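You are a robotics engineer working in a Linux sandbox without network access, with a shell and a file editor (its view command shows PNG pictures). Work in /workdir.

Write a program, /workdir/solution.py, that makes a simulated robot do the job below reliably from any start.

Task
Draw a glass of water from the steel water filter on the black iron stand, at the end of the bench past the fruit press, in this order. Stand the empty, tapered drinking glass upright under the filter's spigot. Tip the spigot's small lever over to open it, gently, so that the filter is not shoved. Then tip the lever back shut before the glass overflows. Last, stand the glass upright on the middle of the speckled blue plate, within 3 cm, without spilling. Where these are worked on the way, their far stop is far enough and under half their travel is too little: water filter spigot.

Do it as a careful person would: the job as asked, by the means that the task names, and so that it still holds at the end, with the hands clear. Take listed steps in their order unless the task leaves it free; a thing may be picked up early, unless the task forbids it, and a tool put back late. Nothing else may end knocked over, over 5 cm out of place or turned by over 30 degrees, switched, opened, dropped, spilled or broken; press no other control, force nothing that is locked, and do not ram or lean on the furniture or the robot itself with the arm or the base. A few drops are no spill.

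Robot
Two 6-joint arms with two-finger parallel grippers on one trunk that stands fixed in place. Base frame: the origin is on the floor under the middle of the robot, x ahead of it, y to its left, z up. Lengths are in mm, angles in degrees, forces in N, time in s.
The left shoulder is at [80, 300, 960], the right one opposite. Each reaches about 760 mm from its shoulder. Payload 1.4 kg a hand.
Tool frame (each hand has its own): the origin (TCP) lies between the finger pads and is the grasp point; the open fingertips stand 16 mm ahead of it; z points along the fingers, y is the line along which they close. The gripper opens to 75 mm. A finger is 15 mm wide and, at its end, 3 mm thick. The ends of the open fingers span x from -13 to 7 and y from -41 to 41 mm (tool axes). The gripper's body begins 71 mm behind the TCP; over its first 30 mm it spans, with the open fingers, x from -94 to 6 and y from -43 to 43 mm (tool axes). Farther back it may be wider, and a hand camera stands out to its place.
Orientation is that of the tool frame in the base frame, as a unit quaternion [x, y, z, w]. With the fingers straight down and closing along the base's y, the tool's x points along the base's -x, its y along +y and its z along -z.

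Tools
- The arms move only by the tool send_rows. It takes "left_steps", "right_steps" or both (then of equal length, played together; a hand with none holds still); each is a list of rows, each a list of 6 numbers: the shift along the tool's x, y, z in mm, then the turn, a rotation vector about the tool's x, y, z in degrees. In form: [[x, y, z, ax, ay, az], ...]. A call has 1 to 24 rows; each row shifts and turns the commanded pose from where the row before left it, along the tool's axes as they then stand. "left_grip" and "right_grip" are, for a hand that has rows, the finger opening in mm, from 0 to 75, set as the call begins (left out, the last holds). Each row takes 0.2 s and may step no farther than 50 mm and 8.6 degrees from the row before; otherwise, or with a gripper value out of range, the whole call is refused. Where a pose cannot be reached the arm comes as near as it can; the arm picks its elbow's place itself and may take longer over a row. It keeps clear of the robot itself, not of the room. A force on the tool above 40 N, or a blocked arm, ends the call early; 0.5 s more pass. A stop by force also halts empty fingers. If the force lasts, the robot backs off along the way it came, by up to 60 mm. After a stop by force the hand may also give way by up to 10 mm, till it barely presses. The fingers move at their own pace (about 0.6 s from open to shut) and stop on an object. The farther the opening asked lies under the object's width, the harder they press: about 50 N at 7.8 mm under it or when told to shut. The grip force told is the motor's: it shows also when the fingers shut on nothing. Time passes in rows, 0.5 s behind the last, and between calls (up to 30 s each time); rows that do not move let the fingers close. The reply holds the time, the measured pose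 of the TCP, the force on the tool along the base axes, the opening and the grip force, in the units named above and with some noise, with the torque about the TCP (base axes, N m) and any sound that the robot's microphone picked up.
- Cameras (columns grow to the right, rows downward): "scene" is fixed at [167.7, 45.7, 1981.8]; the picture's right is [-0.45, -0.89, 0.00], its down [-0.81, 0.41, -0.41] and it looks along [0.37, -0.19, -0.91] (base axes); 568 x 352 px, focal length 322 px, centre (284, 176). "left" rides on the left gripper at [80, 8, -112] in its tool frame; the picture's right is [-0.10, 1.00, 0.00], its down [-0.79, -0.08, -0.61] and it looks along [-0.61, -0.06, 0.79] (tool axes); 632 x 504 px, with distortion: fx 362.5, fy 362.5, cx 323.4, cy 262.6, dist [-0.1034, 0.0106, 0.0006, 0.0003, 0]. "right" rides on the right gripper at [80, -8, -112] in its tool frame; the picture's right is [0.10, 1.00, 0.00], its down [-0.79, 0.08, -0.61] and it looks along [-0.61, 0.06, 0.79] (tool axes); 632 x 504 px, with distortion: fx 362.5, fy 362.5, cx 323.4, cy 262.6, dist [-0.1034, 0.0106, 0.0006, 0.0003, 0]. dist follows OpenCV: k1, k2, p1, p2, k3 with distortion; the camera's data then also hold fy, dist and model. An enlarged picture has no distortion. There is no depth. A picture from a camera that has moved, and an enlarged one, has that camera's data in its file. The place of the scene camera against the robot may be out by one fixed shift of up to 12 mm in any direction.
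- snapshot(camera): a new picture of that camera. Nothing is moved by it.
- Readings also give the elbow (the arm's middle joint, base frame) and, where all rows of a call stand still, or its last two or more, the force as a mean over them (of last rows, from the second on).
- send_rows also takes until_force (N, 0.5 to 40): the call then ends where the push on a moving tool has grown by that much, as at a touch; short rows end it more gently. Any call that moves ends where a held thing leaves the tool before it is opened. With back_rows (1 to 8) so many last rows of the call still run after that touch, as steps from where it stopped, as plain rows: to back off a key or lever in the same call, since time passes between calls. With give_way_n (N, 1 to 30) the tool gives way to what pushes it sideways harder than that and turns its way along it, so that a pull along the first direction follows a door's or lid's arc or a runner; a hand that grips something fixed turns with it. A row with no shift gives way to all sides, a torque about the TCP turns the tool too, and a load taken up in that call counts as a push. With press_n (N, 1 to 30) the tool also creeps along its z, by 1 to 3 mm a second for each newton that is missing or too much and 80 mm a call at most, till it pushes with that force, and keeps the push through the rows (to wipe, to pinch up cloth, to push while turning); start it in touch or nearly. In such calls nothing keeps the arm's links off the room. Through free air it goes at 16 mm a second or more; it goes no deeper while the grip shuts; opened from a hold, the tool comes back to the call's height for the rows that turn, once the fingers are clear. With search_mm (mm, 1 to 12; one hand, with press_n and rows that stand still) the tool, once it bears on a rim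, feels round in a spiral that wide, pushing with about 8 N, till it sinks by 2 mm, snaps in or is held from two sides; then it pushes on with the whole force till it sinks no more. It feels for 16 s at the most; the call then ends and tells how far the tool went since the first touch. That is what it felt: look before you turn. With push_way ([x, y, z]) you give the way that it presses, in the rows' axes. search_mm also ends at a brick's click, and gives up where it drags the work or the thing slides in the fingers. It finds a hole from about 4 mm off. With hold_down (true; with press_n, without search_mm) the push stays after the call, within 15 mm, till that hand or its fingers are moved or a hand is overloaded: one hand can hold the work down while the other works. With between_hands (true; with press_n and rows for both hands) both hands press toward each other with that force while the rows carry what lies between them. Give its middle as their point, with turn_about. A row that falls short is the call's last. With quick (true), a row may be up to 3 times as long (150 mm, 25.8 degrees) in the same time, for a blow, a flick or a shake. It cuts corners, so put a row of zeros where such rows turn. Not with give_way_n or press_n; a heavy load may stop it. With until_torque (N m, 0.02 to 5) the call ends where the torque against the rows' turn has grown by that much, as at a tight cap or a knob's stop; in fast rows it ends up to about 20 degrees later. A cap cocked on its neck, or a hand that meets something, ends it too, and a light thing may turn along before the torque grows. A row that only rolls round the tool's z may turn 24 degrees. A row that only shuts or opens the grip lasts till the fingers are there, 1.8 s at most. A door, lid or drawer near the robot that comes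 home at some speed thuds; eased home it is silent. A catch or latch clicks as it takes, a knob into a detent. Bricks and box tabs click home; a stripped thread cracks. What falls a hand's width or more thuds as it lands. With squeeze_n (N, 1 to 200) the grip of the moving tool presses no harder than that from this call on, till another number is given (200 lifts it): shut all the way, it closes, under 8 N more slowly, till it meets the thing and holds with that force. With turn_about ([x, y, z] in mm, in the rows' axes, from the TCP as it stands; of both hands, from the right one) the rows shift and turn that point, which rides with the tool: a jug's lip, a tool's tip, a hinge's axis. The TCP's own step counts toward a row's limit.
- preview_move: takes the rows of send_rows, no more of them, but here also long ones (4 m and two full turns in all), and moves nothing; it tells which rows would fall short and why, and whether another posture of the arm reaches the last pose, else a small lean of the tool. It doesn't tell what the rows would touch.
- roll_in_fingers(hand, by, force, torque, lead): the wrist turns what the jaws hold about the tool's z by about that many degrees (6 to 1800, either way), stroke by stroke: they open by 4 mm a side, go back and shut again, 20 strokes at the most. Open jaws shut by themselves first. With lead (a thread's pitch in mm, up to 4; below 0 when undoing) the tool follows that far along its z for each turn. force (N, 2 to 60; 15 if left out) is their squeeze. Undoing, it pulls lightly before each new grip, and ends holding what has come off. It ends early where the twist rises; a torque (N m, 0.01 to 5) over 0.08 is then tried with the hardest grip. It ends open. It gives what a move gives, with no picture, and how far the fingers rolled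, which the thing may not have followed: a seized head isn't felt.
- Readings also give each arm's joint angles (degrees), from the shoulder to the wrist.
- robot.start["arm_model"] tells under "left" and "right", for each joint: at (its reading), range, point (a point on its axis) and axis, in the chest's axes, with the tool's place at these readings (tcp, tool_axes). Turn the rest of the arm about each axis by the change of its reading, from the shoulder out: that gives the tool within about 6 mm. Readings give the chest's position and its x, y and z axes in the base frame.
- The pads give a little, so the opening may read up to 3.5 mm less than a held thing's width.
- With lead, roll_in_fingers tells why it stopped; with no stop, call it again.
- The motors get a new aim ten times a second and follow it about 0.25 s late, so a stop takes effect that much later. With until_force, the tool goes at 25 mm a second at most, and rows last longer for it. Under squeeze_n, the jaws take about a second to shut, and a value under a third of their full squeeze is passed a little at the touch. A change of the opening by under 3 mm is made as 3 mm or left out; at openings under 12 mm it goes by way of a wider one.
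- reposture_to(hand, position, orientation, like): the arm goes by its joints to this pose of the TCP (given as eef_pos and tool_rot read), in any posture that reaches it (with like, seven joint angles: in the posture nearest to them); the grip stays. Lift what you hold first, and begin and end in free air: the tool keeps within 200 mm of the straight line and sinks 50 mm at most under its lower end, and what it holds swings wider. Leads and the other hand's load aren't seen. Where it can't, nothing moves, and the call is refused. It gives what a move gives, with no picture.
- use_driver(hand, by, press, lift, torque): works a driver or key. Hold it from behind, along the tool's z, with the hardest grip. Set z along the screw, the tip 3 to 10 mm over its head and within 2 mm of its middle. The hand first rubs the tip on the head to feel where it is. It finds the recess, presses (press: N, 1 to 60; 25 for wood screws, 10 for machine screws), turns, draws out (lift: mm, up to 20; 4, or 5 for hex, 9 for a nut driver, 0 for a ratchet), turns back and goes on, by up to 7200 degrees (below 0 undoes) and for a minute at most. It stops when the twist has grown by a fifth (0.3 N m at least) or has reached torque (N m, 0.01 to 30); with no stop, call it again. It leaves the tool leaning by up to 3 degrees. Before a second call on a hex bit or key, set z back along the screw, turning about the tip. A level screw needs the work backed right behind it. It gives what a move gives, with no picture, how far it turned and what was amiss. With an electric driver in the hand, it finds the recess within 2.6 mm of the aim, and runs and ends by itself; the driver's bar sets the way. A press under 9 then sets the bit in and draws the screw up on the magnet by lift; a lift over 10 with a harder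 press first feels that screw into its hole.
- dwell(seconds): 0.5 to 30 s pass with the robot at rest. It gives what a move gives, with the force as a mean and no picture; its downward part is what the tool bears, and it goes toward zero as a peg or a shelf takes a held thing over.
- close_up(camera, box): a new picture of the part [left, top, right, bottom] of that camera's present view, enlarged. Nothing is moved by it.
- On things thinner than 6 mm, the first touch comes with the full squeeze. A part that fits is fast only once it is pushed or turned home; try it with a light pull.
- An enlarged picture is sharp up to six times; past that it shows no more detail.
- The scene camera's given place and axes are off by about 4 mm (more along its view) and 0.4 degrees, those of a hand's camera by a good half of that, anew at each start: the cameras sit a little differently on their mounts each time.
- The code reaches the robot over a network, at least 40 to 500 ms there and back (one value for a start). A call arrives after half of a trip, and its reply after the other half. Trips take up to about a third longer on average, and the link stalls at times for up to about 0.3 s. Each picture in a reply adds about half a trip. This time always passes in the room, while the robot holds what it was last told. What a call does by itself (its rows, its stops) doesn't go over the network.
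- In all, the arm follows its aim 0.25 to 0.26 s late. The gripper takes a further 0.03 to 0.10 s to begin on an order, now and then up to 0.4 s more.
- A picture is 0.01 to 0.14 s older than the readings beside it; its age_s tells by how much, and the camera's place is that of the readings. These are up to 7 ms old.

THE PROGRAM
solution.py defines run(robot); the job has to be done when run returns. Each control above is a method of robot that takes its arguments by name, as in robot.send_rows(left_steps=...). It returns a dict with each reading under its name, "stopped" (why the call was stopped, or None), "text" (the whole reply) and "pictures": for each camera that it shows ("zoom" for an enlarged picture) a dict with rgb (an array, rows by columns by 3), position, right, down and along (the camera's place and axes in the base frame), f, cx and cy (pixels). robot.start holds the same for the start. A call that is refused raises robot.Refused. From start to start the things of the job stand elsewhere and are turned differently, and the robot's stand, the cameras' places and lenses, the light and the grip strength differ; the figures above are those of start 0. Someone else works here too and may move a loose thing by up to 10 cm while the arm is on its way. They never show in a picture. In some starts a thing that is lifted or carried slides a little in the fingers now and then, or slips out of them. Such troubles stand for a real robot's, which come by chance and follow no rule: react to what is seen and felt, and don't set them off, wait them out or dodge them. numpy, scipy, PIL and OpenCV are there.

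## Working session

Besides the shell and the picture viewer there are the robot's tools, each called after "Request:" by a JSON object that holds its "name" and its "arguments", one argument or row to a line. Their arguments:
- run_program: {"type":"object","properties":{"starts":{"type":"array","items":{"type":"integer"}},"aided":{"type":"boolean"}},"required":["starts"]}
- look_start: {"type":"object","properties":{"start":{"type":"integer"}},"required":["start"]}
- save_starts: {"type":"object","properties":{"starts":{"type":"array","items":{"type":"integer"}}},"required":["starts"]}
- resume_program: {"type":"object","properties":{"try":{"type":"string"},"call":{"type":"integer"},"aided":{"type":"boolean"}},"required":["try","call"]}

Start 0 reads:
time: 0.0
left_eef_pos: [307.1, 299.6, 884.6]
left_tool_rot: [0.006, 1.0, 0.004, 0.004]
left_force: [0.2, 0.0, 0.4]
left_moment: [0.02, -0.02, 0.0]
left_grip_width: 74.9
left_grip_force: 0.1
left_joint angles: [0.5, 7.9, 0.0, 118.3, 53.4, 90.5, -0.2]
left_elbow: [116.0, 300.1, 1222.2]
right_eef_pos: [305.7, -301.6, 884.5]
right_tool_rot: [-0.001, 1.0, -0.004, 0.001]
right_force: [-0.2, -0.1, -0.1]
right_moment: [0.02, 0.0, -0.01]
right_grip_width: 74.9
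right_grip_force: 0.1
right_joint angles: [0.0, 7.9, 0.0, 118.4, 53.6, 90.5, -0.1]
right_elbow: [115.9, -300.0, 1221.2]
chest position: [0.0, -0.0, 960.0]
chest axes: [[1.0, 0.0, 0.0], [0.0, 1.0, 0.0], [0.0, 0.0, 1.0]]
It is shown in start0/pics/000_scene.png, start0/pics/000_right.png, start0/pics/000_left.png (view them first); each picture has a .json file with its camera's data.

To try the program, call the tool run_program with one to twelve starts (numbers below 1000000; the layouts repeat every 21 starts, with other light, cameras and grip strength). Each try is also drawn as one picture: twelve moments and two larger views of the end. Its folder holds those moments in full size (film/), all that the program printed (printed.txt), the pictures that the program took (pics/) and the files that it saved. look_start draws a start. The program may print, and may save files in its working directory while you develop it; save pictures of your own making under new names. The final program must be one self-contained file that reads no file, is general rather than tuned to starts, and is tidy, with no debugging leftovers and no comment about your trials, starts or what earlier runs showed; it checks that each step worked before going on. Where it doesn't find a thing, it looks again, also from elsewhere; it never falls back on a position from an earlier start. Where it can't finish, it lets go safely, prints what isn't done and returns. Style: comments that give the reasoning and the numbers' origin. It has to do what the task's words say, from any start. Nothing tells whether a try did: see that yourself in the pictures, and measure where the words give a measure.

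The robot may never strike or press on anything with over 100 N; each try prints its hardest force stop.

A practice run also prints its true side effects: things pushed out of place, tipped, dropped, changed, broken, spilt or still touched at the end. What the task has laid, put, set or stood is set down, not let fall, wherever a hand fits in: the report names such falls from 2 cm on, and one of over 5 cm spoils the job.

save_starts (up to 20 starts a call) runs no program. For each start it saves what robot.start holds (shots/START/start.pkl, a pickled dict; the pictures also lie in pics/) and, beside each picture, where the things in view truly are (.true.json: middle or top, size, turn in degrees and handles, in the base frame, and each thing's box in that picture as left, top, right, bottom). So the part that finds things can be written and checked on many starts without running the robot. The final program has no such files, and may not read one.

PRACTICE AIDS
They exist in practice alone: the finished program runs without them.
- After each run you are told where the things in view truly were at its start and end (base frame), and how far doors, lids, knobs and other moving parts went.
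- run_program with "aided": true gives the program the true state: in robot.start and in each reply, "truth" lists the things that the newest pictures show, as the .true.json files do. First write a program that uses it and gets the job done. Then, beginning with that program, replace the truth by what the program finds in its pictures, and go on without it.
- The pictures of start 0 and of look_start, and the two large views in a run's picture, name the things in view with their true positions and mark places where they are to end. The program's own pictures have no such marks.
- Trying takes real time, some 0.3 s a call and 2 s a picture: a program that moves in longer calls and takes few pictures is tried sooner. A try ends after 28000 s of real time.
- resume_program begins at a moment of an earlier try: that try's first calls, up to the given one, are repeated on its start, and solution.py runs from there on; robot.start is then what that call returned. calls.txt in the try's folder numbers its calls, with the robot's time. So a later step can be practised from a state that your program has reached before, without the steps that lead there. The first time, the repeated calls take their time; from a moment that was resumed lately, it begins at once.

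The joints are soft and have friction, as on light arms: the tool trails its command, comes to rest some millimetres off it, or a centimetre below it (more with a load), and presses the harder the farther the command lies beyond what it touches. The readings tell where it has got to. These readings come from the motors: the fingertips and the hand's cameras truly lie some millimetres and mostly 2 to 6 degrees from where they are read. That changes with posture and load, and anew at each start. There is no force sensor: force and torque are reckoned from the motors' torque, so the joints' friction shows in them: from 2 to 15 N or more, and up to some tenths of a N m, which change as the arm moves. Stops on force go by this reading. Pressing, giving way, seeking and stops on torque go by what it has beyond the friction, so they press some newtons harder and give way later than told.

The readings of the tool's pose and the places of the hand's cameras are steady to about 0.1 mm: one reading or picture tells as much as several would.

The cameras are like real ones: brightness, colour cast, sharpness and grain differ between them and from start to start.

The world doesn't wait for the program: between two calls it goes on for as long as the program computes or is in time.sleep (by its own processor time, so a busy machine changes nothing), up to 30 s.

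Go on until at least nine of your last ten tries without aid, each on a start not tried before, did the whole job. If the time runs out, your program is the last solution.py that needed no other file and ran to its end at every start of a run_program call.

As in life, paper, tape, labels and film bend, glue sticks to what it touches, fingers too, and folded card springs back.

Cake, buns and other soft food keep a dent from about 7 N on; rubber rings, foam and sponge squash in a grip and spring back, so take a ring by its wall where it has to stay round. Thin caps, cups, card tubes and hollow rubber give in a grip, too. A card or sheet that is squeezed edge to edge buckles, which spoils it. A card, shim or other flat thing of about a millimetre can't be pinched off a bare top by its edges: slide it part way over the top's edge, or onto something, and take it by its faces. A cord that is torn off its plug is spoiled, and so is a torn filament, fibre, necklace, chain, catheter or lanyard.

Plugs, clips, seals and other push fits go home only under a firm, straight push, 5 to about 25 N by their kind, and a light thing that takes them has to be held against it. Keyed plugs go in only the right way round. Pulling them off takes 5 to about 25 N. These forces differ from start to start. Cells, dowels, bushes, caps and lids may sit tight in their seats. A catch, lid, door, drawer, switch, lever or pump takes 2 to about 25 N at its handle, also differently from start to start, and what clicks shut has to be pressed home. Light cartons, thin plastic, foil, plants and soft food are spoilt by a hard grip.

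```bash
cd /workdir; ls -laR . | head -50; cat start0/pics/*.json; nproc; python3 --version
```

```text
.:
total 16
drwxr-xr-x  4 agent agent 4096 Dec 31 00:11 .
drwxr-xr-x 22 root  root  4096 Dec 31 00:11 ..
drwxr-xr-x  2 agent agent 4096 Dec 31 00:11 pics
drwxr-xr-x  3 agent agent 4096 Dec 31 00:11 start0

./pics:
total 8
drwxr-xr-x 2 agent agent 4096 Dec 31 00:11 .
drwxr-xr-x 4 agent agent 4096 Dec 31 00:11 ..

./start0:
total 12
drwxr-xr-x 3 agent agent 4096 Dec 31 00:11 .
drwxr-xr-x 4 agent agent 4096 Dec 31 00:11 ..
drwxr-xr-x 2 agent agent 4096 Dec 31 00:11 pics

./start0/pics:
total 984
drwxr-xr-x 2 agent agent   4096 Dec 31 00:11 .
drwxr-xr-x 3 agent agent   4096 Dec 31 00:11 ..
-rw-r--r-- 1 agent agent    273 Jan  1  1970 000_left.json
-rw-r--r-- 1 agent agent 324589 Jan  1  1970 000_left.png
-rw-r--r-- 1 agent agent    274 Jan  1  1970 000_right.json
-rw-r--r-- 1 agent agent 327989 Jan  1  1970 000_right.png
-rw-r--r-- 1 agent agent    196 Jan  1  1970 000_scene.json
-rw-r--r-- 1 agent agent 326836 Jan  1  1970 000_scene.png
{"position": [226.8, 307.9, 995.8], "right": [0.1098, 0.9939, 0.0089], "down": [0.781, -0.0918, 0.6178], "along": [0.6148, -0.0608, -0.7863], "f": 362.5, "cx": 323.4, "cy": 262.6, "fy": 362.5, "dist": [-0.1034, 0.0106, 0.0006, 0.0003, 0], "model": "radial", "age_s": 0.016}{"position": [226.1, -307.9, 996.6], "right": [-0.0987, 0.9951, -0.0084], "down": [0.7856, 0.083, 0.6132], "along": [0.6108, 0.0539, -0.7899], "f": 362.5, "cx": 323.4, "cy": 262.6, "fy": 362.5, "dist": [-0.1034, 0.0106, 0.0006, 0.0003, 0], "model": "radial", "age_s": 0.015}{"position": [167.7, 45.7, 1981.8], "right": [-0.4533, -0.8913, 0.0], "down": [-0.8117, 0.4128, -0.4132], "along": [0.3683, -0.1873, -0.9106], "f": 321.8, "cx": 284.0, "cy": 176.0, "age_s": 0.022}2
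Python 3.13.15
```

View /workdir/start0/pics/000_scene.png

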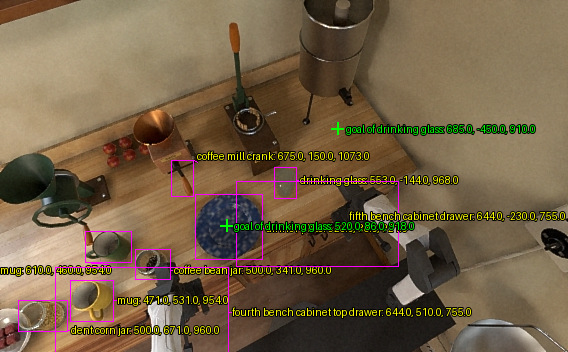

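View /workdir/start0/pics/000_right.png

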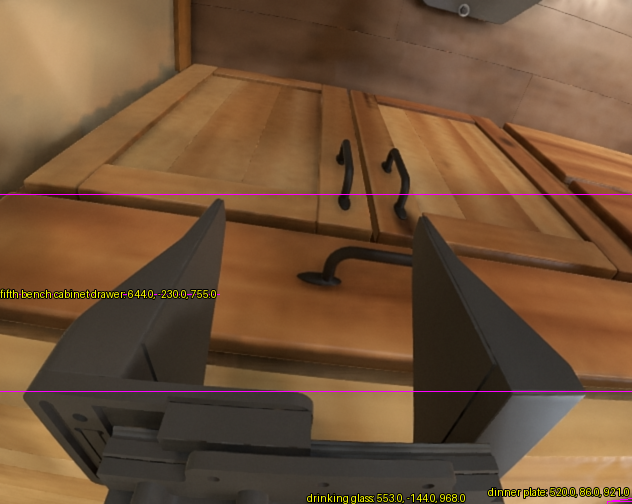

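View /workdir/start0/pics/000_left.png

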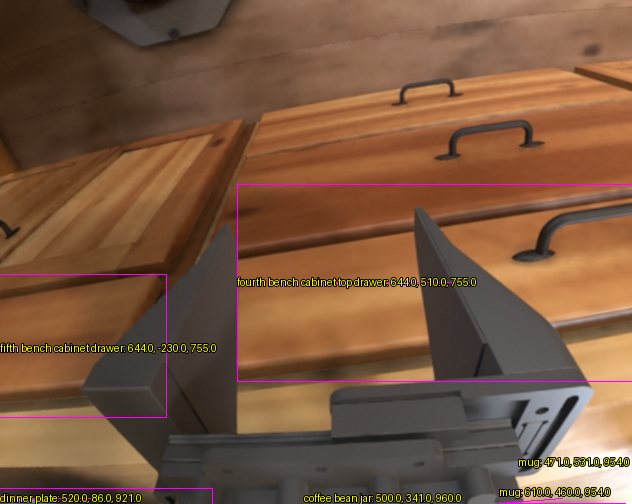

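Request:
{"name": "save_starts", "arguments": {
  "starts": [0,1,2,3,4,5,6,7,8,9,10,11,12,13,14,15,16,17,18,19]
}}

```text
shots/0: start.pkl, pics/000_scene.true.json, pics/000_right.true.json, pics/000_left.true.json
shots/1: start.pkl, pics/000_scene.true.json, pics/000_right.true.json, pics/000_left.true.json
shots/2: start.pkl, pics/000_scene.true.json, pics/000_right.true.json, pics/000_left.true.json
shots/3: start.pkl, pics/000_scene.true.json, pics/000_right.true.json, pics/000_left.true.json
shots/4: start.pkl, pics/000_scene.true.json, pics/000_right.true.json, pics/000_left.true.json
shots/5: start.pkl, pics/000_scene.true.json, pics/000_right.true.json, pics/000_left.true.json
shots/6: start.pkl, pics/000_scene.true.json, pics/000_right.true.json, pics/000_left.true.json
shots/7: start.pkl, pics/000_scene.true.json, pics/000_right.true.json, pics/000_left.true.json
shots/8: start.pkl, pics/000_scene.true.json, pics/000_right.true.json, pics/000_left.true.json
shots/9: start.pkl, pics/000_scene.true.json, pics/000_right.true.json, pics/000_left.true.json
shots/10: start.pkl, pics/000_scene.true.json, pics/000_right.true.json, pics/000_left.true.json
shots/11: start.pkl, pics/000_scene.true.json, pics/000_right.true.json, pics/000_left.true.json
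shots/12: start.pkl, pics/000_scene.true.json, pics/000_right.true.json, pics/000_left.true.json
shots/13: start.pkl, pics/000_scene.true.json, pics/000_right.true.json, pics/000_left.true.json
shots/14: start.pkl, pics/000_scene.true.json, pics/000_right.true.json, pics/000_left.true.json
shots/15: start.pkl, pics/000_scene.true.json, pics/000_right.true.json, pics/000_left.true.json
shots/16: start.pkl, pics/000_scene.true.json, pics/000_right.true.json, pics/000_left.true.json
shots/17: start.pkl, pics/000_scene.true.json, pics/000_right.true.json, pics/000_left.true.json
shots/18: start.pkl, pics/000_scene.true.json, pics/000_right.true.json, pics/000_left.true.json
shots/19: start.pkl, pics/000_scene.true.json, pics/000_right.true.json, pics/000_left.true.json
```

Request:
{"name": "save_starts", "arguments": {
  "starts": [20,21,22,23,24,25,26,27,28,29,30,31,32,33,34,35,36,37,38,39]
}}

```text
shots/20: start.pkl, pics/000_scene.true.json, pics/000_right.true.json, pics/000_left.true.json
shots/21: start.pkl, pics/000_scene.true.json, pics/000_right.true.json, pics/000_left.true.json
shots/22: start.pkl, pics/000_scene.true.json, pics/000_right.true.json, pics/000_left.true.json
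shots/23: start.pkl, pics/000_scene.true.json, pics/000_right.true.json, pics/000_left.true.json
shots/24: start.pkl, pics/000_scene.true.json, pics/000_right.true.json, pics/000_left.true.json
shots/25: start.pkl, pics/000_scene.true.json, pics/000_right.true.json, pics/000_left.true.json
shots/26: start.pkl, pics/000_scene.true.json, pics/000_right.true.json, pics/000_left.true.json
shots/27: start.pkl, pics/000_scene.true.json, pics/000_right.true.json, pics/000_left.true.json
shots/28: start.pkl, pics/000_scene.true.json, pics/000_right.true.json, pics/000_left.true.json
shots/29: start.pkl, pics/000_scene.true.json, pics/000_right.true.json, pics/000_left.true.json
shots/30: start.pkl, pics/000_scene.true.json, pics/000_right.true.json, pics/000_left.true.json
shots/31: start.pkl, pics/000_scene.true.json, pics/000_right.true.json, pics/000_left.true.json
shots/32: start.pkl, pics/000_scene.true.json, pics/000_right.true.json, pics/000_left.true.json
shots/33: start.pkl, pics/000_scene.true.json, pics/000_right.true.json, pics/000_left.true.json
shots/34: start.pkl, pics/000_scene.true.json, pics/000_right.true.json, pics/000_left.true.json
shots/35: start.pkl, pics/000_scene.true.json, pics/000_right.true.json, pics/000_left.true.json
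shots/36: start.pkl, pics/000_scene.true.json, pics/000_right.true.json, pics/000_left.true.json
shots/37: start.pkl, pics/000_scene.true.json, pics/000_right.true.json, pics/000_left.true.json
shots/38: start.pkl, pics/000_scene.true.json, pics/000_right.true.json, pics/000_left.true.json
shots/39: start.pkl, pics/000_scene.true.json, pics/000_right.true.json, pics/000_left.true.json
```

```bash
cd /workdir; ls shots/0 shots/0/pics; cat shots/0/pics/000_scene.true.json; echo; python3 -c "
import pickle
s=pickle.load(open('shots/0/start.pkl','rb'))
for k,v in s.items():
    if k=='pictures':
        for c,p in v.items():
            print(c,{a:(b.shape if a=='rgb' else b) for a,b in p.items()})
    else: print(k,':',v)
"; pip list 2>/dev/null; free -g
```

```text
shots/0:
pics
start.pkl

shots/0/pics:
000_left.json
000_left.png
000_left.true.json
000_right.json
000_right.png
000_right.true.json
000_scene.json
000_scene.png
000_scene.true.json
{"time_s": 0.0, "things": [{"name": "drinking glass", "centre": [553.0, -144.0, 968.0], "size": [72.0, 68.0, 115.0], "yaw": -28.0, "tilt": 0, "foot_top_z": [910.0, 1025.0], "box": [274, 167, 296, 198]}, {"name": "spot under the filter spigot", "top": [685.0, -450.0, 910.0], "size": [30.0, 30.0], "yaw": -90.0}, {"name": "dinner plate", "centre": [520.0, 86.0, 921.0], "size": [224.0, 224.0, 22.0], "yaw": 23.0, "tilt": 0, "foot_top_z": [910.0, 932.0], "box": [195, 194, 262, 259]}, {"name": "coffee bean jar", "centre": [500.0, 341.0, 960.0], "size": [80.0, 77.0, 100.0], "yaw": 90.0, "tilt": 0, "foot_top_z": [910.0, 1010.0], "box": [135, 249, 170, 279]}, {"name": "mug", "centre": [471.0, 531.0, 954.0], "size": [119.0, 80.0, 88.0], "yaw": 180.0, "tilt": 0, "foot_top_z": [910.0, 998.0], "handles": [[419.0, 531.0, 960.0]], "box": [70, 280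, 113, 321]}, {"name": "mug", "centre": [610.0, 460.0, 954.0], "size": [119.0, 80.0, 88.0], "yaw": 90.0, "tilt": 0, "foot_top_z": [910.0, 998.0], "handles": [[610.0, 512.0, 960.0]], "box": [85, 231, 131, 262]}, {"name": "fifth bench cabinet drawer", "centre": [644.0, -230.0, 755.0], "handles": [[387.0, -230.0, 777.0]], "moves": "slides", "axis": [-1.0, 0.0, 0.0], "now": 0.0, "shut_open": [0.0, 410.0], "box": [236, 181, 398, 266]}, {"name": "fourth bench cabinet top drawer", "centre": [644.0, 510.0, 755.0], "handles": [[387.0, 510.0, 777.0]], "moves": "slides", "axis": [-1.0, 0.0, 0.0], "now": 0.0, "shut_open": [0.0, 410.0], "box": [55, 267, 228, 352]}, {"name": "dent corn jar", "centre": [500.0, 671.0, 960.0], "size": [80.0, 77.0, 100.0], "yaw": 90.0, "tilt": 0, "foot_top_z": [910.0, 1010.0], "box": [18, 300, 67, 331]}, {"name": "coffee mill crank", "centre": [675.0, 150.0, 1073.0], "handles": [[652.0, 150.0, 1044.0]], "moves": "turns", "axis": [1.0, 0.0, 0.0], "pivot": [710.0, 150.0, 1116.0], "now": 0.0, "shut_open": [0.0, 360.0], "box": [171, 160, 193, 196]}]}
stopped : None
text : time: 0.0
left_eef_pos: [307.1, 299.6, 884.6]
left_tool_rot: [0.006, 1.0, 0.004, 0.004]
left_force: [0.2, 0.0, 0.4]
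left_moment: [0.02, -0.02, 0.0]
left_grip_width: 74.9
left_grip_force: 0.1
left_joint angles: [0.5, 7.9, 0.0, 118.3, 53.4, 90.5, -0.2]
left_elbow: [116.0, 300.1, 1222.2]
right_eef_pos: [305.7, -301.6, 884.5]
right_tool_rot: [-0.001, 1.0, -0.004, 0.001]
right_force: [-0.2, -0.1, -0.1]
right_moment: [0.02, 0.0, -0.01]
right_grip_width: 74.9
right_grip_force: 0.1
right_joint angles: [0.0, 7.9, 0.0, 118.4, 53.6, 90.5, -0.1]
right_elbow: [115.9, -300.0, 1221.2]
chest position: [0.0, -0.0, 960.0]
chest axes: [[1.0, 0.0, 0.0], [0.0, 1.0, 0.0], [0.0, 0.0, 1.0]]
time : 0.0
left_eef_pos : [307.1, 299.6, 884.6]
left_tool_rot : [0.006, 1.0, 0.004, 0.004]
left_force : [0.2, 0.0, 0.4]
left_moment : [0.02, -0.02, 0.0]
left_grip_width : 74.9
left_grip_force : 0.1
left_joint angles : [0.5, 7.9, 0.0, 118.3, 53.4, 90.5, -0.2]
left_elbow : [116.0, 300.1, 1222.2]
right_eef_pos : [305.7, -301.6, 884.5]
right_tool_rot : [-0.001, 1.0, -0.004, 0.001]
right_force : [-0.2, -0.1, -0.1]
right_moment : [0.02, 0.0, -0.01]
right_grip_width : 74.9
right_grip_force : 0.1
right_joint angles : [0.0, 7.9, 0.0, 118.4, 53.6, 90.5, -0.1]
right_elbow : [115.9, -300.0, 1221.2]
chest position : [0.0, -0.0, 960.0]
chest axes : [[1.0, 0.0, 0.0], [0.0, 1.0, 0.0], [0.0, 0.0, 1.0]]
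scene {'position': array([ 167.7,   45.7, 1981.8]), 'right': array([-0.4533, -0.8913,  0.    ]), 'down': array([-0.8117,  0.4128, -0.4132]), 'along': array([ 0.3683, -0.1873, -0.9106]), 'f': 321.8, 'cx': 284.0, 'cy': 176.0, 'age_s': 0.022, 'rgb': (352, 568, 3)}
right {'position': array([ 226.1, -307.9,  996.6]), 'right': array([-0.0987,  0.9951, -0.0084]), 'down': array([0.7856, 0.083 , 0.6132]), 'along': array([ 0.6108,  0.0539, -0.7899]), 'f': 362.5, 'cx': 323.4, 'cy': 262.6, 'fy': 362.5, 'dist': array([-0.1034,  0.0106,  0.0006,  0.0003,  0.    ]), 'model': 'radial', 'age_s': 0.015, 'rgb': (504, 632, 3)}
left {'position': array([226.8, 307.9, 995.8]), 'right': array([0.1098, 0.9939, 0.0089]), 'down': array([ 0.781 , -0.0918,  0.6178]), 'along': array([ 0.6148, -0.0608, -0.7863]), 'f': 362.5, 'cx': 323.4, 'cy': 262.6, 'fy': 362.5, 'dist': array([-0.1034,  0.0106,  0.0006,  0.0003,  0.    ]), 'model': 'radial', 'age_s': 0.016, 'rgb': (504, 632, 3)}
arm_model : {'left': {'at': [0.48, 7.85, 0.0, 118.31, 53.38, 90.47, -0.19], 'range': [[-148.0, 173.0], [-88.0, 118.0], [0.0, 0.0], [2.0, 175.0], [-88.0, 88.0], [2.0, 178.0], [-118.0, 118.0]], 'point': [[60.0, 300.0, -40.9], [80.0, 299.8, 0.0], [80.0, 299.8, 0.0], [116.1, 299.5, 261.5], [349.3, 297.6, 165.4], [389.3, 297.3, 91.7], [350.1, 297.9, 56.1]], 'axis': [[0.0, 0.0, -1.0], [0.0083, 1.0, 0.0], [0.0, 0.0, 0.0], [0.0083, 1.0, 0.0], [0.0083, 1.0, 0.0], [0.9999, -0.0083, 0.0078], [-0.0079, -0.0082, 0.9999]], 'slides': [False, False, False, False, False, False, False], 'tcp': [307.2, 299.5, -75.3], 'tool_axes': [[-0.9999, 0.0116, -0.0078], [0.0115, 0.9999, 0.0083], [0.0079, 0.0082, -0.9999]]}, 'right': {'at': [-0.03, 7.93, 0.0, 118.38, 53.6, 90.46, -0.13], 'range': [[-148.0, 173.0], [-88.0, 118.0], [0.0, 0.0], [2.0, 175.0], [-88.0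, 88.0], [2.0, 178.0], [-118.0, 118.0]], 'point': [[60.0, -300.0, -40.9], [80.0, -300.0, 0.0], [80.0, -300.0, 0.0], [116.4, -300.0, 261.5], [349.4, -300.1, 164.7], [389.0, -300.1, 90.8], [349.6, -300.4, 55.4]], 'axis': [[0.0, 0.0, 1.0], [0.0005, 1.0, 0.0], [0.0, 0.0, 0.0], [0.0005, 1.0, 0.0], [0.0005, 1.0, 0.0], [-1.0, 0.0005, -0.0016], [0.0016, -0.008, -1.0]], 'slides': [False, False, False, False, False, False, False], 'tcp': [305.8, -301.5, -75.6], 'tool_axes': [[-1.0, -0.0018, -0.0015], [-0.0018, 1.0, -0.008], [0.0016, -0.008, -1.0]]}}
               total        used        free      shared  buff/cache   available
Mem:               3           0           3           0           0           3
Swap:              0           0           0
```

```bash
cd /workdir; python3 -c "
import pickle, json, numpy as np
for i in range(40):
    s=pickle.load(open(f'shots/{i}/start.pkl','rb'))
    t=json.load(open(f'shots/{i}/pics/000_scene.true.json'))['things']
    d={x['name']:x for x in t}
    g=d.get('drinking glass');p=d.get('dinner plate');sp=d.get('spot under the filter spigot')
    sc=s['pictures']['scene']
    print(i,'G',g and (g['centre'],g['size']),'P',p and (p['centre'],p['size'][0]),'S',sp and (sp['top'],sp['yaw']),'cam',sc['position'],sc['f'],sc['rgb'].shape[:2], s['chest position'], s['right_eef_pos'])
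"; python3 -c "
import cv2, scipy, numpy, PIL; print(cv2.__version__, scipy.__version__, numpy.__version__)
try:
    import matplotlib; print(matplotlib.__version__)
except Exception as e: print(e)
"
```

```text
0 G ([553.0, -144.0, 968.0], [72.0, 68.0, 115.0]) P ([520.0, 86.0, 921.0], 224.0) S ([685.0, -450.0, 910.0], -90.0) cam [ 167.7   45.7 1981.8] 321.8 (352, 568) [0.0, -0.0, 960.0] [305.7, -301.6, 884.5]
1 G ([536.0, -243.0, 968.0], [72.0, 68.0, 115.0]) P ([501.0, -8.0, 921.0], 224.0) S ([685.0, -450.0, 910.0], -90.0) cam [ 675.4   10.5 2027.1] 483.6 (352, 568) [-0.1, -0.1, 959.9] [307.0, -300.7, 883.9]
2 G ([532.0, -91.0, 968.0], [72.0, 68.0, 115.0]) P ([493.0, 119.0, 921.0], 224.0) S ([685.0, -450.0, 910.0], -90.0) cam [  16.3 -127.6 2316.5] 483.6 (352, 568) [-0.1, 0.0, 960.1] [307.2, -302.2, 884.5]
3 G ([449.0, -472.0, 968.0], [72.0, 68.0, 115.0]) P ([513.0, -56.0, 921.0], 224.0) S ([685.0, -500.0, 910.0], -90.0) cam [ 283.7  228.1 2045.5] 380.1 (352, 568) [0.0, -0.0, 959.8] [159.8, -541.1, 883.1]
4 G ([586.0, -147.0, 968.0], [72.0, 68.0, 115.0]) P ([594.0, 163.0, 921.0], 224.0) S ([685.0, -450.0, 910.0], -90.0) cam [ 556.6 -258.3 2043.4] 305.9 (352, 568) [-0.1, -0.1, 960.0] [306.3, -300.4, 884.6]
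5 G ([559.0, -404.0, 968.0], [72.0, 68.0, 115.0]) P ([608.0, 39.0, 921.0], 224.0) S ([685.0, -450.0, 910.0], -90.0) cam [6.9940e+02 3.0000e-01 2.0449e+03] 483.6 (352, 568) [0.1, 0.0, 960.1] [309.1, -302.6, 885.0]
6 G ([518.0, -180.0, 968.0], [72.0, 68.0, 115.0]) P ([563.0, 47.0, 921.0], 224.0) S ([685.0, -450.0, 910.0], -90.0) cam [ 445.2 -200.1 2044.3] 483.6 (352, 568) [0.0, -0.1, 960.1] [306.1, -302.1, 884.5]
7 G ([522.0, -313.0, 968.0], [72.0, 68.0, 115.0]) P ([528.0, -37.0, 921.0], 224.0) S ([685.0, -450.0, 910.0], -90.0) cam [ 254.8 -220.1 2011.3] 483.6 (352, 568) [-0.0, 0.2, 960.1] [306.2, -301.4, 884.4]
8 G ([470.0, -281.0, 968.0], [72.0, 68.0, 115.0]) P ([567.0, 79.0, 921.0], 224.0) S ([685.0, -450.0, 910.0], -90.0) cam [ 777.7 -103.9 2053.9] 483.6 (352, 568) [0.1, 0.1, 960.1] [173.6, -526.5, 880.3]
9 G ([607.0, -76.0, 968.0], [72.0, 68.0, 115.0]) P ([568.0, 173.0, 921.0], 224.0) S ([685.0, -450.0, 910.0], -90.0) cam [ 245.5 -216.2 2005.4] 452.9 (352, 568) [-0.0, -0.0, 960.0] [304.9, -302.4, 884.0]
10 G ([474.0, -187.0, 968.0], [72.0, 68.0, 115.0]) P ([566.0, 214.0, 921.0], 224.0) S ([685.0, -450.0, 910.0], -90.0) cam [ 191.  -148.2 2030.9] 458.5 (352, 568) [0.0, -0.2, 960.1] [306.3, -301.9, 884.4]
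11 G ([537.0, -266.0, 968.0], [72.0, 68.0, 115.0]) P ([509.0, -24.0, 921.0], 224.0) S ([685.0, -450.0, 910.0], -90.0) cam [ 469.1   21.3 2047.1] 379.6 (352, 568) [0.1, -0.0, 959.8] [308.5, -301.2, 884.0]
12 G ([601.0, -103.0, 968.0], [72.0, 68.0, 115.0]) P ([528.0, 141.0, 921.0], 224.0) S ([685.0, -450.0, 910.0], -90.0) cam [ 159.9   28.3 1982.5] 336.1 (352, 568) [-0.1, 0.1, 960.0] [302.9, -302.5, 884.4]
13 G ([485.0, -352.0, 968.0], [72.0, 68.0, 115.0]) P ([516.0, -48.0, 921.0], 224.0) S ([685.0, -450.0, 910.0], -90.0) cam [ 441.2 -338.6 2015.2] 483.6 (352, 568) [-0.1, -0.2, 960.0] [305.9, -302.1, 884.0]
14 G ([542.0, -98.0, 968.0], [72.0, 68.0, 115.0]) P ([560.0, 92.0, 921.0], 224.0) S ([685.0, -450.0, 910.0], -90.0) cam [ 168.     6.9 1989.6] 345.5 (352, 568) [0.1, -0.2, 959.9] [306.2, -301.5, 884.2]
15 G ([488.0, -257.0, 968.0], [72.0, 68.0, 115.0]) P ([499.0, 5.0, 921.0], 224.0) S ([685.0, -450.0, 910.0], -90.0) cam [ 261.6  151.3 1995.4] 274.9 (352, 568) [-0.0, 0.1, 960.0] [307.0, -302.3, 884.5]
16 G ([613.0, -290.0, 968.0], [72.0, 68.0, 115.0]) P ([541.0, 7.0, 921.0], 224.0) S ([685.0, -450.0, 910.0], -90.0) cam [4.7220e+02 7.0000e-01 2.0488e+03] 347.0 (352, 568) [-0.1, 0.1, 960.0] [305.1, -302.8, 884.6]
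17 G ([345.0, -260.0, 968.0], [72.0, 68.0, 115.0]) P ([516.0, 56.0, 921.0], 224.0) S ([585.0, -450.0, 910.0], -90.0) cam [ 305.8 -176.4 2055.2] 406.4 (352, 568) [0.1, 0.0, 960.1] [236.9, -462.2, 1033.4]
18 G ([473.0, -395.0, 968.0], [72.0, 68.0, 115.0]) P ([597.0, 34.0, 921.0], 224.0) S ([685.0, -450.0, 910.0], -90.0) cam [ 505.4   27.2 2043.8] 336.7 (352, 568) [-0.0, 0.1, 959.9] [306.1, -301.5, 884.1]
19 G ([541.0, -426.0, 968.0], [72.0, 68.0, 115.0]) P ([499.0, -32.0, 921.0], 224.0) S ([685.0, -450.0, 910.0], -90.0) cam [ 318.   -56.5 2035.7] 319.3 (352, 568) [-0.1, 0.0, 960.1] [305.7, -301.3, 884.2]
20 G ([488.0, -261.0, 968.0], [72.0, 68.0, 115.0]) P ([505.0, -21.0, 921.0], 224.0) S ([685.0, -450.0, 910.0], -90.0) cam [ 167.    -4.2 1992.6] 358.5 (352, 568) [0.0, -0.0, 960.0] [305.7, -299.7, 883.9]
21 G ([553.0, -144.0, 968.0], [72.0, 68.0, 115.0]) P ([520.0, 86.0, 921.0], 224.0) S ([685.0, -450.0, 910.0], -90.0) cam [ 261.6 -289.  1997. ] 465.3 (352, 568) [0.1, -0.1, 960.0] [305.8, -301.5, 884.4]
22 G ([536.0, -243.0, 968.0], [72.0, 68.0, 115.0]) P ([501.0, -8.0, 921.0], 224.0) S ([685.0, -450.0, 910.0], -90.0) cam [ 153.5   25.4 1980.4] 343.8 (352, 568) [-0.1, 0.0, 960.1] [307.0, -300.2, 884.5]
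23 G ([532.0, -91.0, 968.0], [72.0, 68.0, 115.0]) P ([493.0, 119.0, 921.0], 224.0) S ([685.0, -450.0, 910.0], -90.0) cam [ 186.9   90.6 1988.2] 302.4 (352, 568) [-0.1, 0.0, 960.0] [307.3, -302.2, 884.7]
24 G ([449.0, -472.0, 968.0], [72.0, 68.0, 115.0]) P ([513.0, -56.0, 921.0], 224.0) S ([685.0, -500.0, 910.0], -90.0) cam [ 458.7 -267.2 2109.7] 483.6 (352, 568) [-0.1, 0.0, 960.0] [159.7, -541.0, 882.9]
25 G ([586.0, -147.0, 968.0], [72.0, 68.0, 115.0]) P ([594.0, 163.0, 921.0], 224.0) S ([685.0, -450.0, 910.0], -90.0) cam [ 447.9 -241.4 2045.4] 475.0 (352, 568) [-0.0, -0.1, 959.9] [306.6, -302.1, 884.5]
26 G ([559.0, -404.0, 968.0], [72.0, 68.0, 115.0]) P ([608.0, 39.0, 921.0], 224.0) S ([685.0, -450.0, 910.0], -90.0) cam [ 268.7  -56.8 2028.5] 453.2 (352, 568) [-0.0, 0.0, 960.0] [308.1, -301.4, 883.7]
27 G ([518.0, -180.0, 968.0], [72.0, 68.0, 115.0]) P ([563.0, 47.0, 921.0], 224.0) S ([685.0, -450.0, 910.0], -90.0) cam [ 171.1   18.1 1987. ] 342.4 (352, 568) [-0.0, 0.2, 959.9] [305.8, -302.1, 884.4]
28 G ([522.0, -313.0, 968.0], [72.0, 68.0, 115.0]) P ([528.0, -37.0, 921.0], 224.0) S ([685.0, -450.0, 910.0], -90.0) cam [ 446.5  127.6 2027.3] 366.4 (352, 568) [0.1, 0.0, 960.2] [306.2, -302.1, 884.6]
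29 G ([470.0, -281.0, 968.0], [72.0, 68.0, 115.0]) P ([567.0, 79.0, 921.0], 224.0) S ([685.0, -450.0, 910.0], -90.0) cam [ 507.7  -52.9 2107.3] 320.6 (352, 568) [0.0, 0.1, 960.1] [176.5, -531.0, 883.6]
30 G ([607.0, -76.0, 968.0], [72.0, 68.0, 115.0]) P ([568.0, 173.0, 921.0], 224.0) S ([685.0, -450.0, 910.0], -90.0) cam [ 390.7 -229.7 2033.3] 446.5 (352, 568) [0.1, 0.0, 960.1] [304.9, -302.5, 884.1]
31 G ([474.0, -187.0, 968.0], [72.0, 68.0, 115.0]) P ([566.0, 214.0, 921.0], 224.0) S ([685.0, -450.0, 910.0], -90.0) cam [ 337.2  -89.8 2067.6] 478.3 (352, 568) [-0.0, -0.0, 960.2] [306.1, -301.8, 884.4]
32 G ([537.0, -266.0, 968.0], [72.0, 68.0, 115.0]) P ([509.0, -24.0, 921.0], 224.0) S ([685.0, -450.0, 910.0], -90.0) cam [ 513.8 -368.3 2006.6] 428.5 (352, 568) [0.1, -0.1, 959.9] [308.8, -302.6, 885.1]
33 G ([601.0, -103.0, 968.0], [72.0, 68.0, 115.0]) P ([528.0, 141.0, 921.0], 224.0) S ([685.0, -450.0, 910.0], -90.0) cam [ 651.1  220.1 1988.1] 399.7 (352, 568) [0.1, 0.1, 960.1] [302.7, -302.7, 884.5]
34 G ([485.0, -352.0, 968.0], [72.0, 68.0, 115.0]) P ([516.0, -48.0, 921.0], 224.0) S ([685.0, -450.0, 910.0], -90.0) cam [ 616.3   15.7 2037.8] 483.6 (352, 568) [-0.0, -0.1, 960.1] [305.9, -302.1, 884.4]
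35 G ([542.0, -98.0, 968.0], [72.0, 68.0, 115.0]) P ([560.0, 92.0, 921.0], 224.0) S ([685.0, -450.0, 910.0], -90.0) cam [ 5.2160e+02 -1.5000e+00  2.0527e+03] 356.7 (352, 568) [0.1, 0.1, 960.0] [306.1, -302.2, 884.2]
36 G ([488.0, -257.0, 968.0], [72.0, 68.0, 115.0]) P ([499.0, 5.0, 921.0], 224.0) S ([685.0, -450.0, 910.0], -90.0) cam [ 225.1  140.4 1988.3] 278.1 (352, 568) [0.0, -0.2, 960.2] [307.5, -301.5, 884.5]
37 G ([613.0, -290.0, 968.0], [72.0, 68.0, 115.0]) P ([541.0, 7.0, 921.0], 224.0) S ([685.0, -450.0, 910.0], -90.0) cam [ 263.3 -131.9 2022.5] 483.6 (352, 568) [0.1, 0.1, 960.0] [305.0, -301.5, 884.4]
38 G ([345.0, -260.0, 968.0], [72.0, 68.0, 115.0]) P ([516.0, 56.0, 921.0], 224.0) S ([585.0, -450.0, 910.0], -90.0) cam [ 455.6   97.3 2044.7] 356.0 (352, 568) [0.1, -0.0, 960.0] [236.6, -462.7, 1034.1]
39 G ([473.0, -395.0, 968.0], [72.0, 68.0, 115.0]) P ([597.0, 34.0, 921.0], 224.0) S ([685.0, -450.0, 910.0], -90.0) cam [ 710.5 -178.1 2017.6] 483.6 (352, 568) [-0.1, -0.0, 959.8] [306.1, -301.5, 884.0]
4.12.0 1.16.1 2.3.5
No module named 'matplotlib'
```

```bash
cd /workdir; mkdir -p v; python3 -c "
import pickle, json, numpy as np, cv2
ims=[]
for i in range(21):
    s=pickle.load(open(f'shots/{i}/start.pkl','rb'))
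    im=s['pictures']['scene']['rgb'][:,:,::-1].copy()
    im=cv2.resize(im,(568,352))
    cv2.putText(im,str(i),(5,25),0,0.8,(0,255,255),2)
    ims.append(im)
for k in range(0,21,9):
    b=ims[k:k+9]
    while len(b)%3: b.append(np.zeros_like(ims[0]))
    cv2.imwrite(f'v/m{k}.png',np.vstack([np.hstack(b[j:j+3]) for j in range(0,len(b),3)]))
"
```

```text
(no output)
```

View /workdir/v/m0.png

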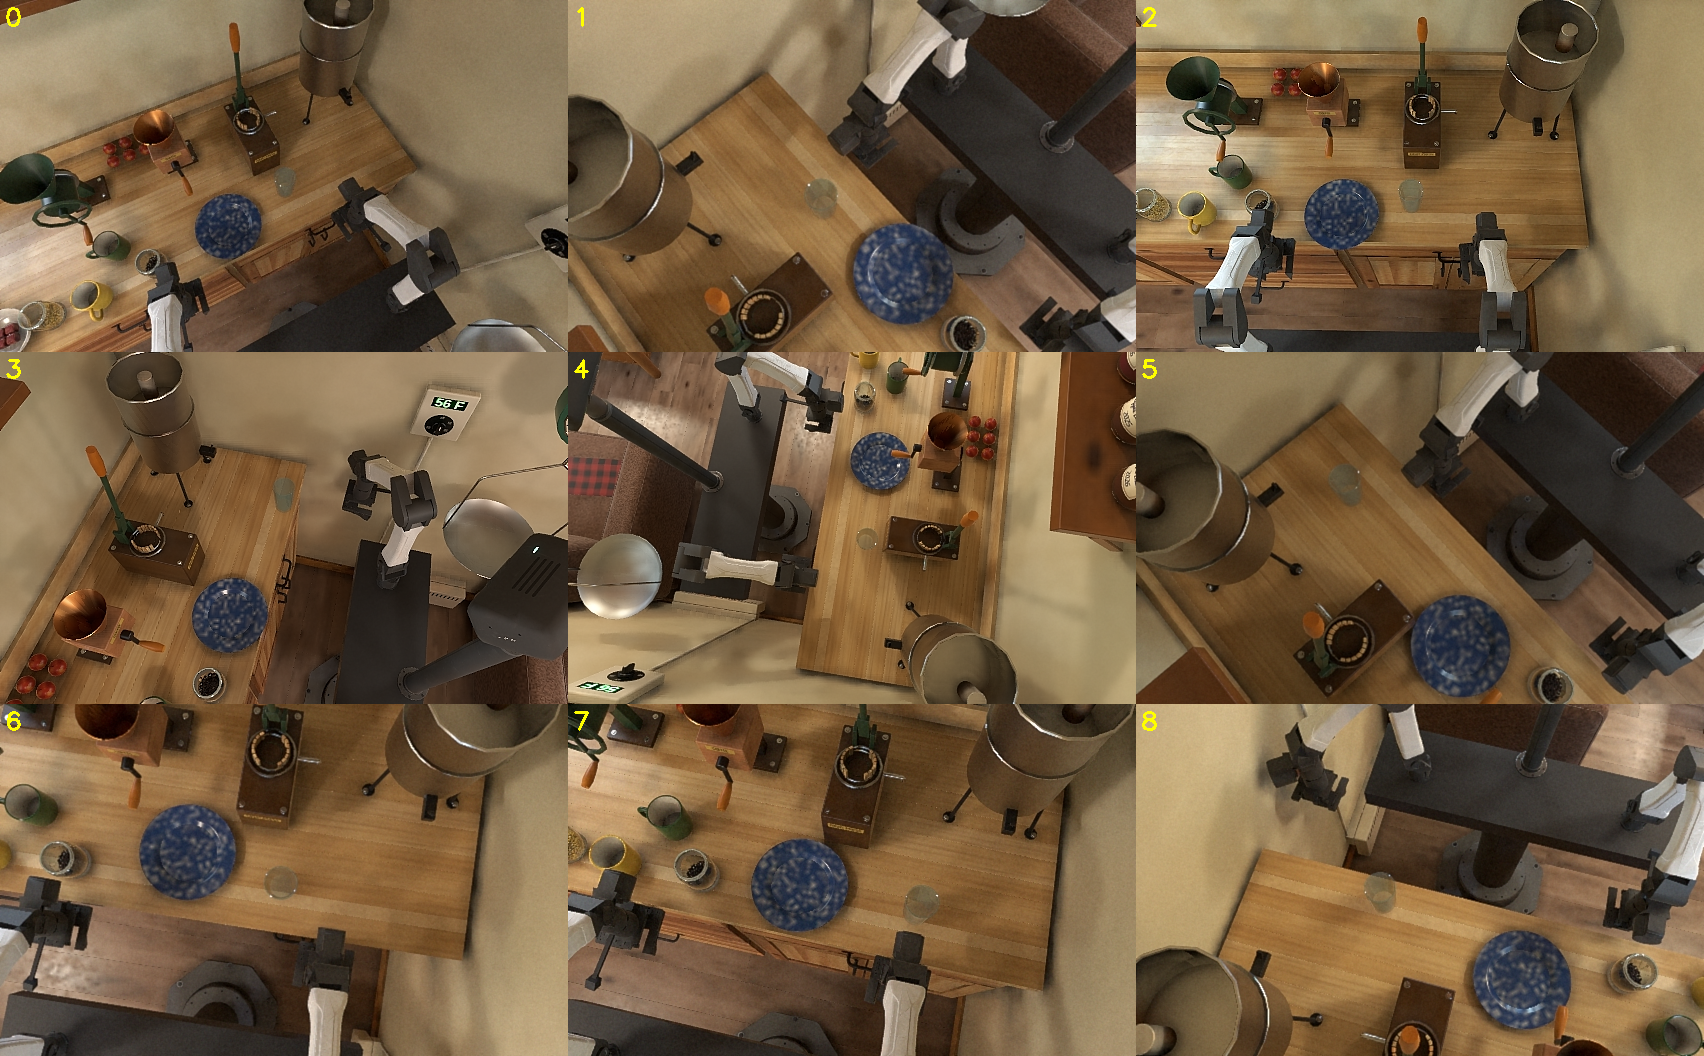

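View /workdir/v/m9.png

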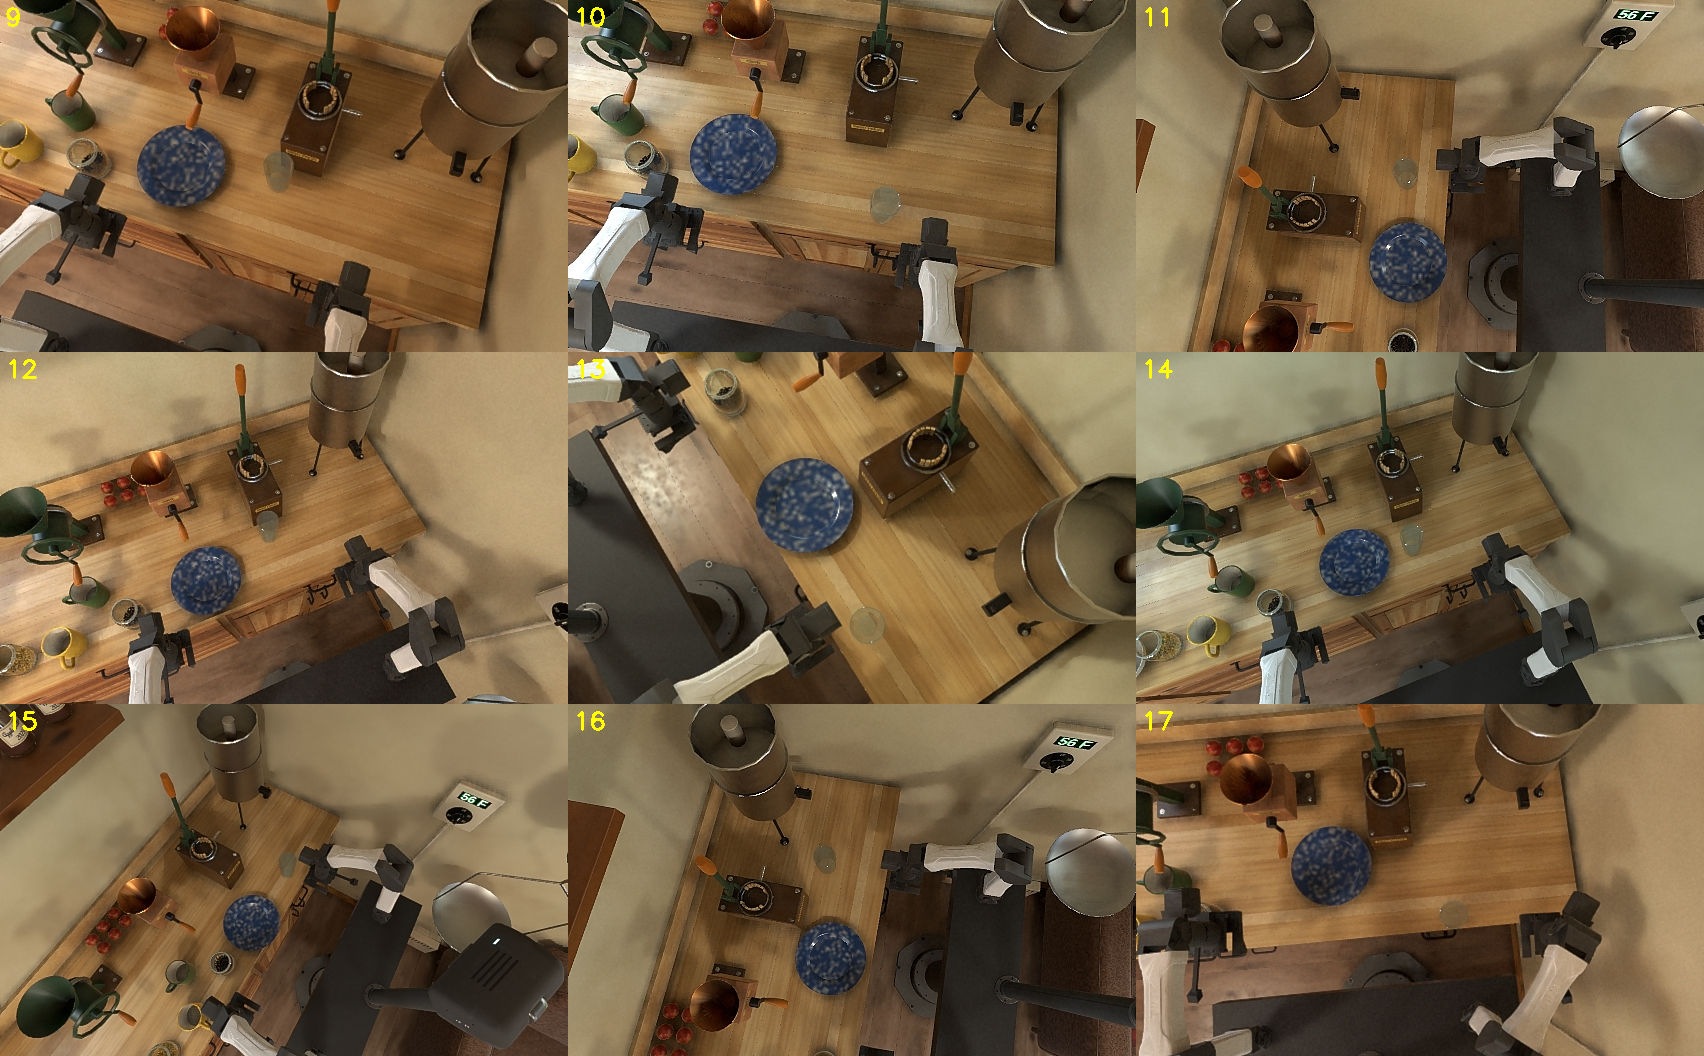

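View /workdir/v/m18.png

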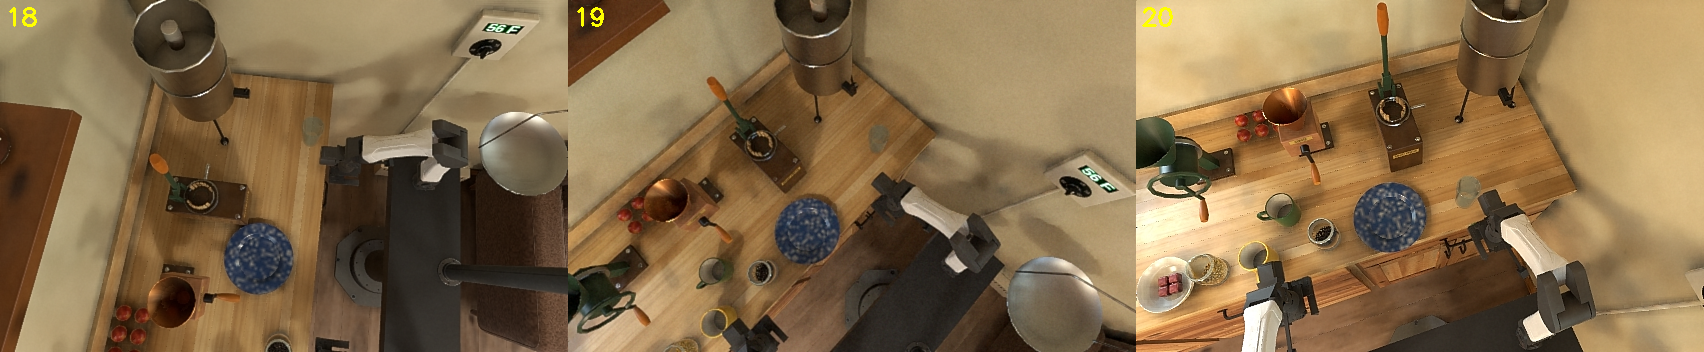

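```bash
cd /workdir; mkdir -p dev; cat > dev/kin.py <<'EOF'
import numpy as np, pickle
from scipy.spatial.transform import Rotation as Rot
from scipy.optimize import least_squares
class Arm:
    def __init__(s, start, hand):
        m=start['arm_model'][hand]
        s.at=np.array(m['at']); s.rng=np.array(m['range']); s.pt=np.array(m['point'])+np.array([0,0,960.]); s.ax=np.array(m['axis'])
        s.tcp=np.array(m['tcp'])+np.array([0,0,960.]); s.R=np.array(m['tool_axes']).T
        s.idx=[0,1,3,4,5,6]
    def fk(s,q,pts=False):
        R=np.eye(3); t=np.zeros(3); P=[]
        for i in s.idx:
            P.append(R@s.pt[i]+t)
            r=Rot.from_rotvec(s.ax[i]/np.linalg.norm(s.ax[i])*np.radians(q[i]-s.at[i])).as_matrix()
            t=t+R@(s.pt[i]-r@s.pt[i]); R=R@r
        if pts: return R@s.tcp+t,R@s.R,P
        return R@s.tcp+t,R@s.R
    def ik(s,p,R,q0=None,tries=1):
        best=None
        rs=np.random.RandomState(0)
        lo,hi=s.rng[s.idx,0],s.rng[s.idx,1]
        for k in range(tries):
            x0=(s.at if q0 is None else np.array(q0))[s.idx] if k==0 else lo+(hi-lo)*rs.rand(6)
            x0=np.clip(x0,lo+.01,hi-.01)
            def f(x):
                q=np.zeros(7); q[s.idx]=x
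                a,b=s.fk(q)
                return np.r_[a-p,Rot.from_matrix(b@R.T).as_rotvec()*200]
            r=least_squares(f,x0,bounds=(lo,hi),max_nfev=60)
            e=np.linalg.norm(r.fun)
            if best is None or e<best[1]:
                q=np.zeros(7); q[s.idx]=r.x; best=(q,e)
            if e<0.5: break
        return best
def ori(yaw,pitch,roll=0):
    """fingers heading yaw, pitched down by pitch; roll 0: camera below"""
    y,p=np.radians([yaw,pitch])
    z=np.array([np.cos(y)*np.cos(p),np.sin(y)*np.cos(p),-np.sin(p)])
    yy=np.array([-np.sin(y),np.cos(y),0]); x=np.cross(yy,z)
    return np.c_[x,yy,z]@Rot.from_euler('z',roll,degrees=True).as_matrix()
def load(i): return pickle.load(open(f'/workdir/shots/{i}/start.pkl','rb'))
EOF
cd dev; python3 -c "
from kin import *
np.set_printoptions(precision=0,suppress=True,linewidth=150)
A=Arm(load(0),'right')
for P in ([685,-450,970],[520,-250,970],[560,200,980],[345,-260,970]):
  print(P)
  for roll in (0,180):
    for pitch in (0,20,40,60):
      o=[]
      for yaw in range(-120,121,30):
        q,e=A.ik(np.array(P,float),ori(yaw,pitch,roll),tries=4)
        o.append(yaw if e<1 else '.')
      print(' roll',roll,'pitch',pitch,o)
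"

```

```text
[685, -450, 970]
 roll 0 pitch 0 ['.', '.', -60, -30, 0, 30, '.', '.', '.']
 roll 0 pitch 20 ['.', '.', -60, -30, 0, 30, '.', '.', '.']
 roll 0 pitch 40 ['.', '.', '.', -30, 0, '.', '.', '.', '.']
 roll 0 pitch 60 ['.', '.', '.', '.', '.', '.', '.', '.', '.']
 roll 180 pitch 0 ['.', '.', '.', '.', '.', '.', '.', '.', '.']
 roll 180 pitch 20 ['.', '.', '.', '.', '.', '.', '.', '.', '.']
 roll 180 pitch 40 ['.', '.', '.', '.', '.', '.', '.', '.', '.']
 roll 180 pitch 60 ['.', '.', '.', '.', '.', '.', '.', '.', '.']
[520, -250, 970]
 roll 0 pitch 0 ['.', '.', -60, -30, 0, 30, 60, '.', '.']
 roll 0 pitch 20 ['.', '.', -60, -30, 0, 30, 60, '.', '.']
 roll 0 pitch 40 ['.', '.', -60, -30, 0, 30, 60, '.', '.']
 roll 0 pitch 60 ['.', '.', -60, -30, 0, 30, 60, '.', '.']
 roll 180 pitch 0 ['.', '.', '.', '.', '.', '.', '.', '.', '.']
 roll 180 pitch 20 ['.', '.', -60, '.', '.', '.', '.', '.', '.']
 roll 180 pitch 40 ['.', '.', -60, '.', '.', '.', 60, '.', '.']
 roll 180 pitch 60 ['.', '.', -60, '.', '.', '.', 60, '.', '.']
[560, 200, 980]
 roll 0 pitch 0 ['.', '.', '.', '.', 0, 30, 60, 90, '.']
 roll 0 pitch 20 ['.', '.', '.', '.', '.', 30, 60, '.', '.']
 roll 0 pitch 40 ['.', '.', '.', '.', '.', '.', '.', '.', '.']
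 roll 0 pitch 60 ['.', '.', '.', '.', '.', '.', '.', '.', '.']
 roll 180 pitch 0 ['.', '.', '.', '.', '.', '.', '.', '.', '.']
 roll 180 pitch 20 ['.', '.', '.', '.', '.', '.', '.', '.', '.']
 roll 180 pitch 40 ['.', '.', '.', '.', '.', '.', '.', '.', '.']
 roll 180 pitch 60 ['.', '.', '.', '.', '.', '.', '.', '.', '.']
[345, -260, 970]
 roll 0 pitch 0 ['.', '.', '.', -30, '.', '.', 60, '.', '.']
 roll 0 pitch 20 ['.', '.', -60, -30, 0, 30, 60, '.', '.']
 roll 0 pitch 40 ['.', '.', -60, -30, 0, 30, 60, 90, '.']
 roll 0 pitch 60 ['.', -90, -60, -30, 0, 30, 60, 90, '.']
 roll 180 pitch 0 ['.', '.', '.', '.', '.', '.', '.', '.', '.']
 roll 180 pitch 20 ['.', '.', -60, '.', '.', '.', 60, '.', '.']
 roll 180 pitch 40 ['.', '.', -60, '.', '.', '.', 60, 90, '.']
 roll 180 pitch 60 ['.', -90, -60, '.', '.', '.', 60, 90, 120]
```

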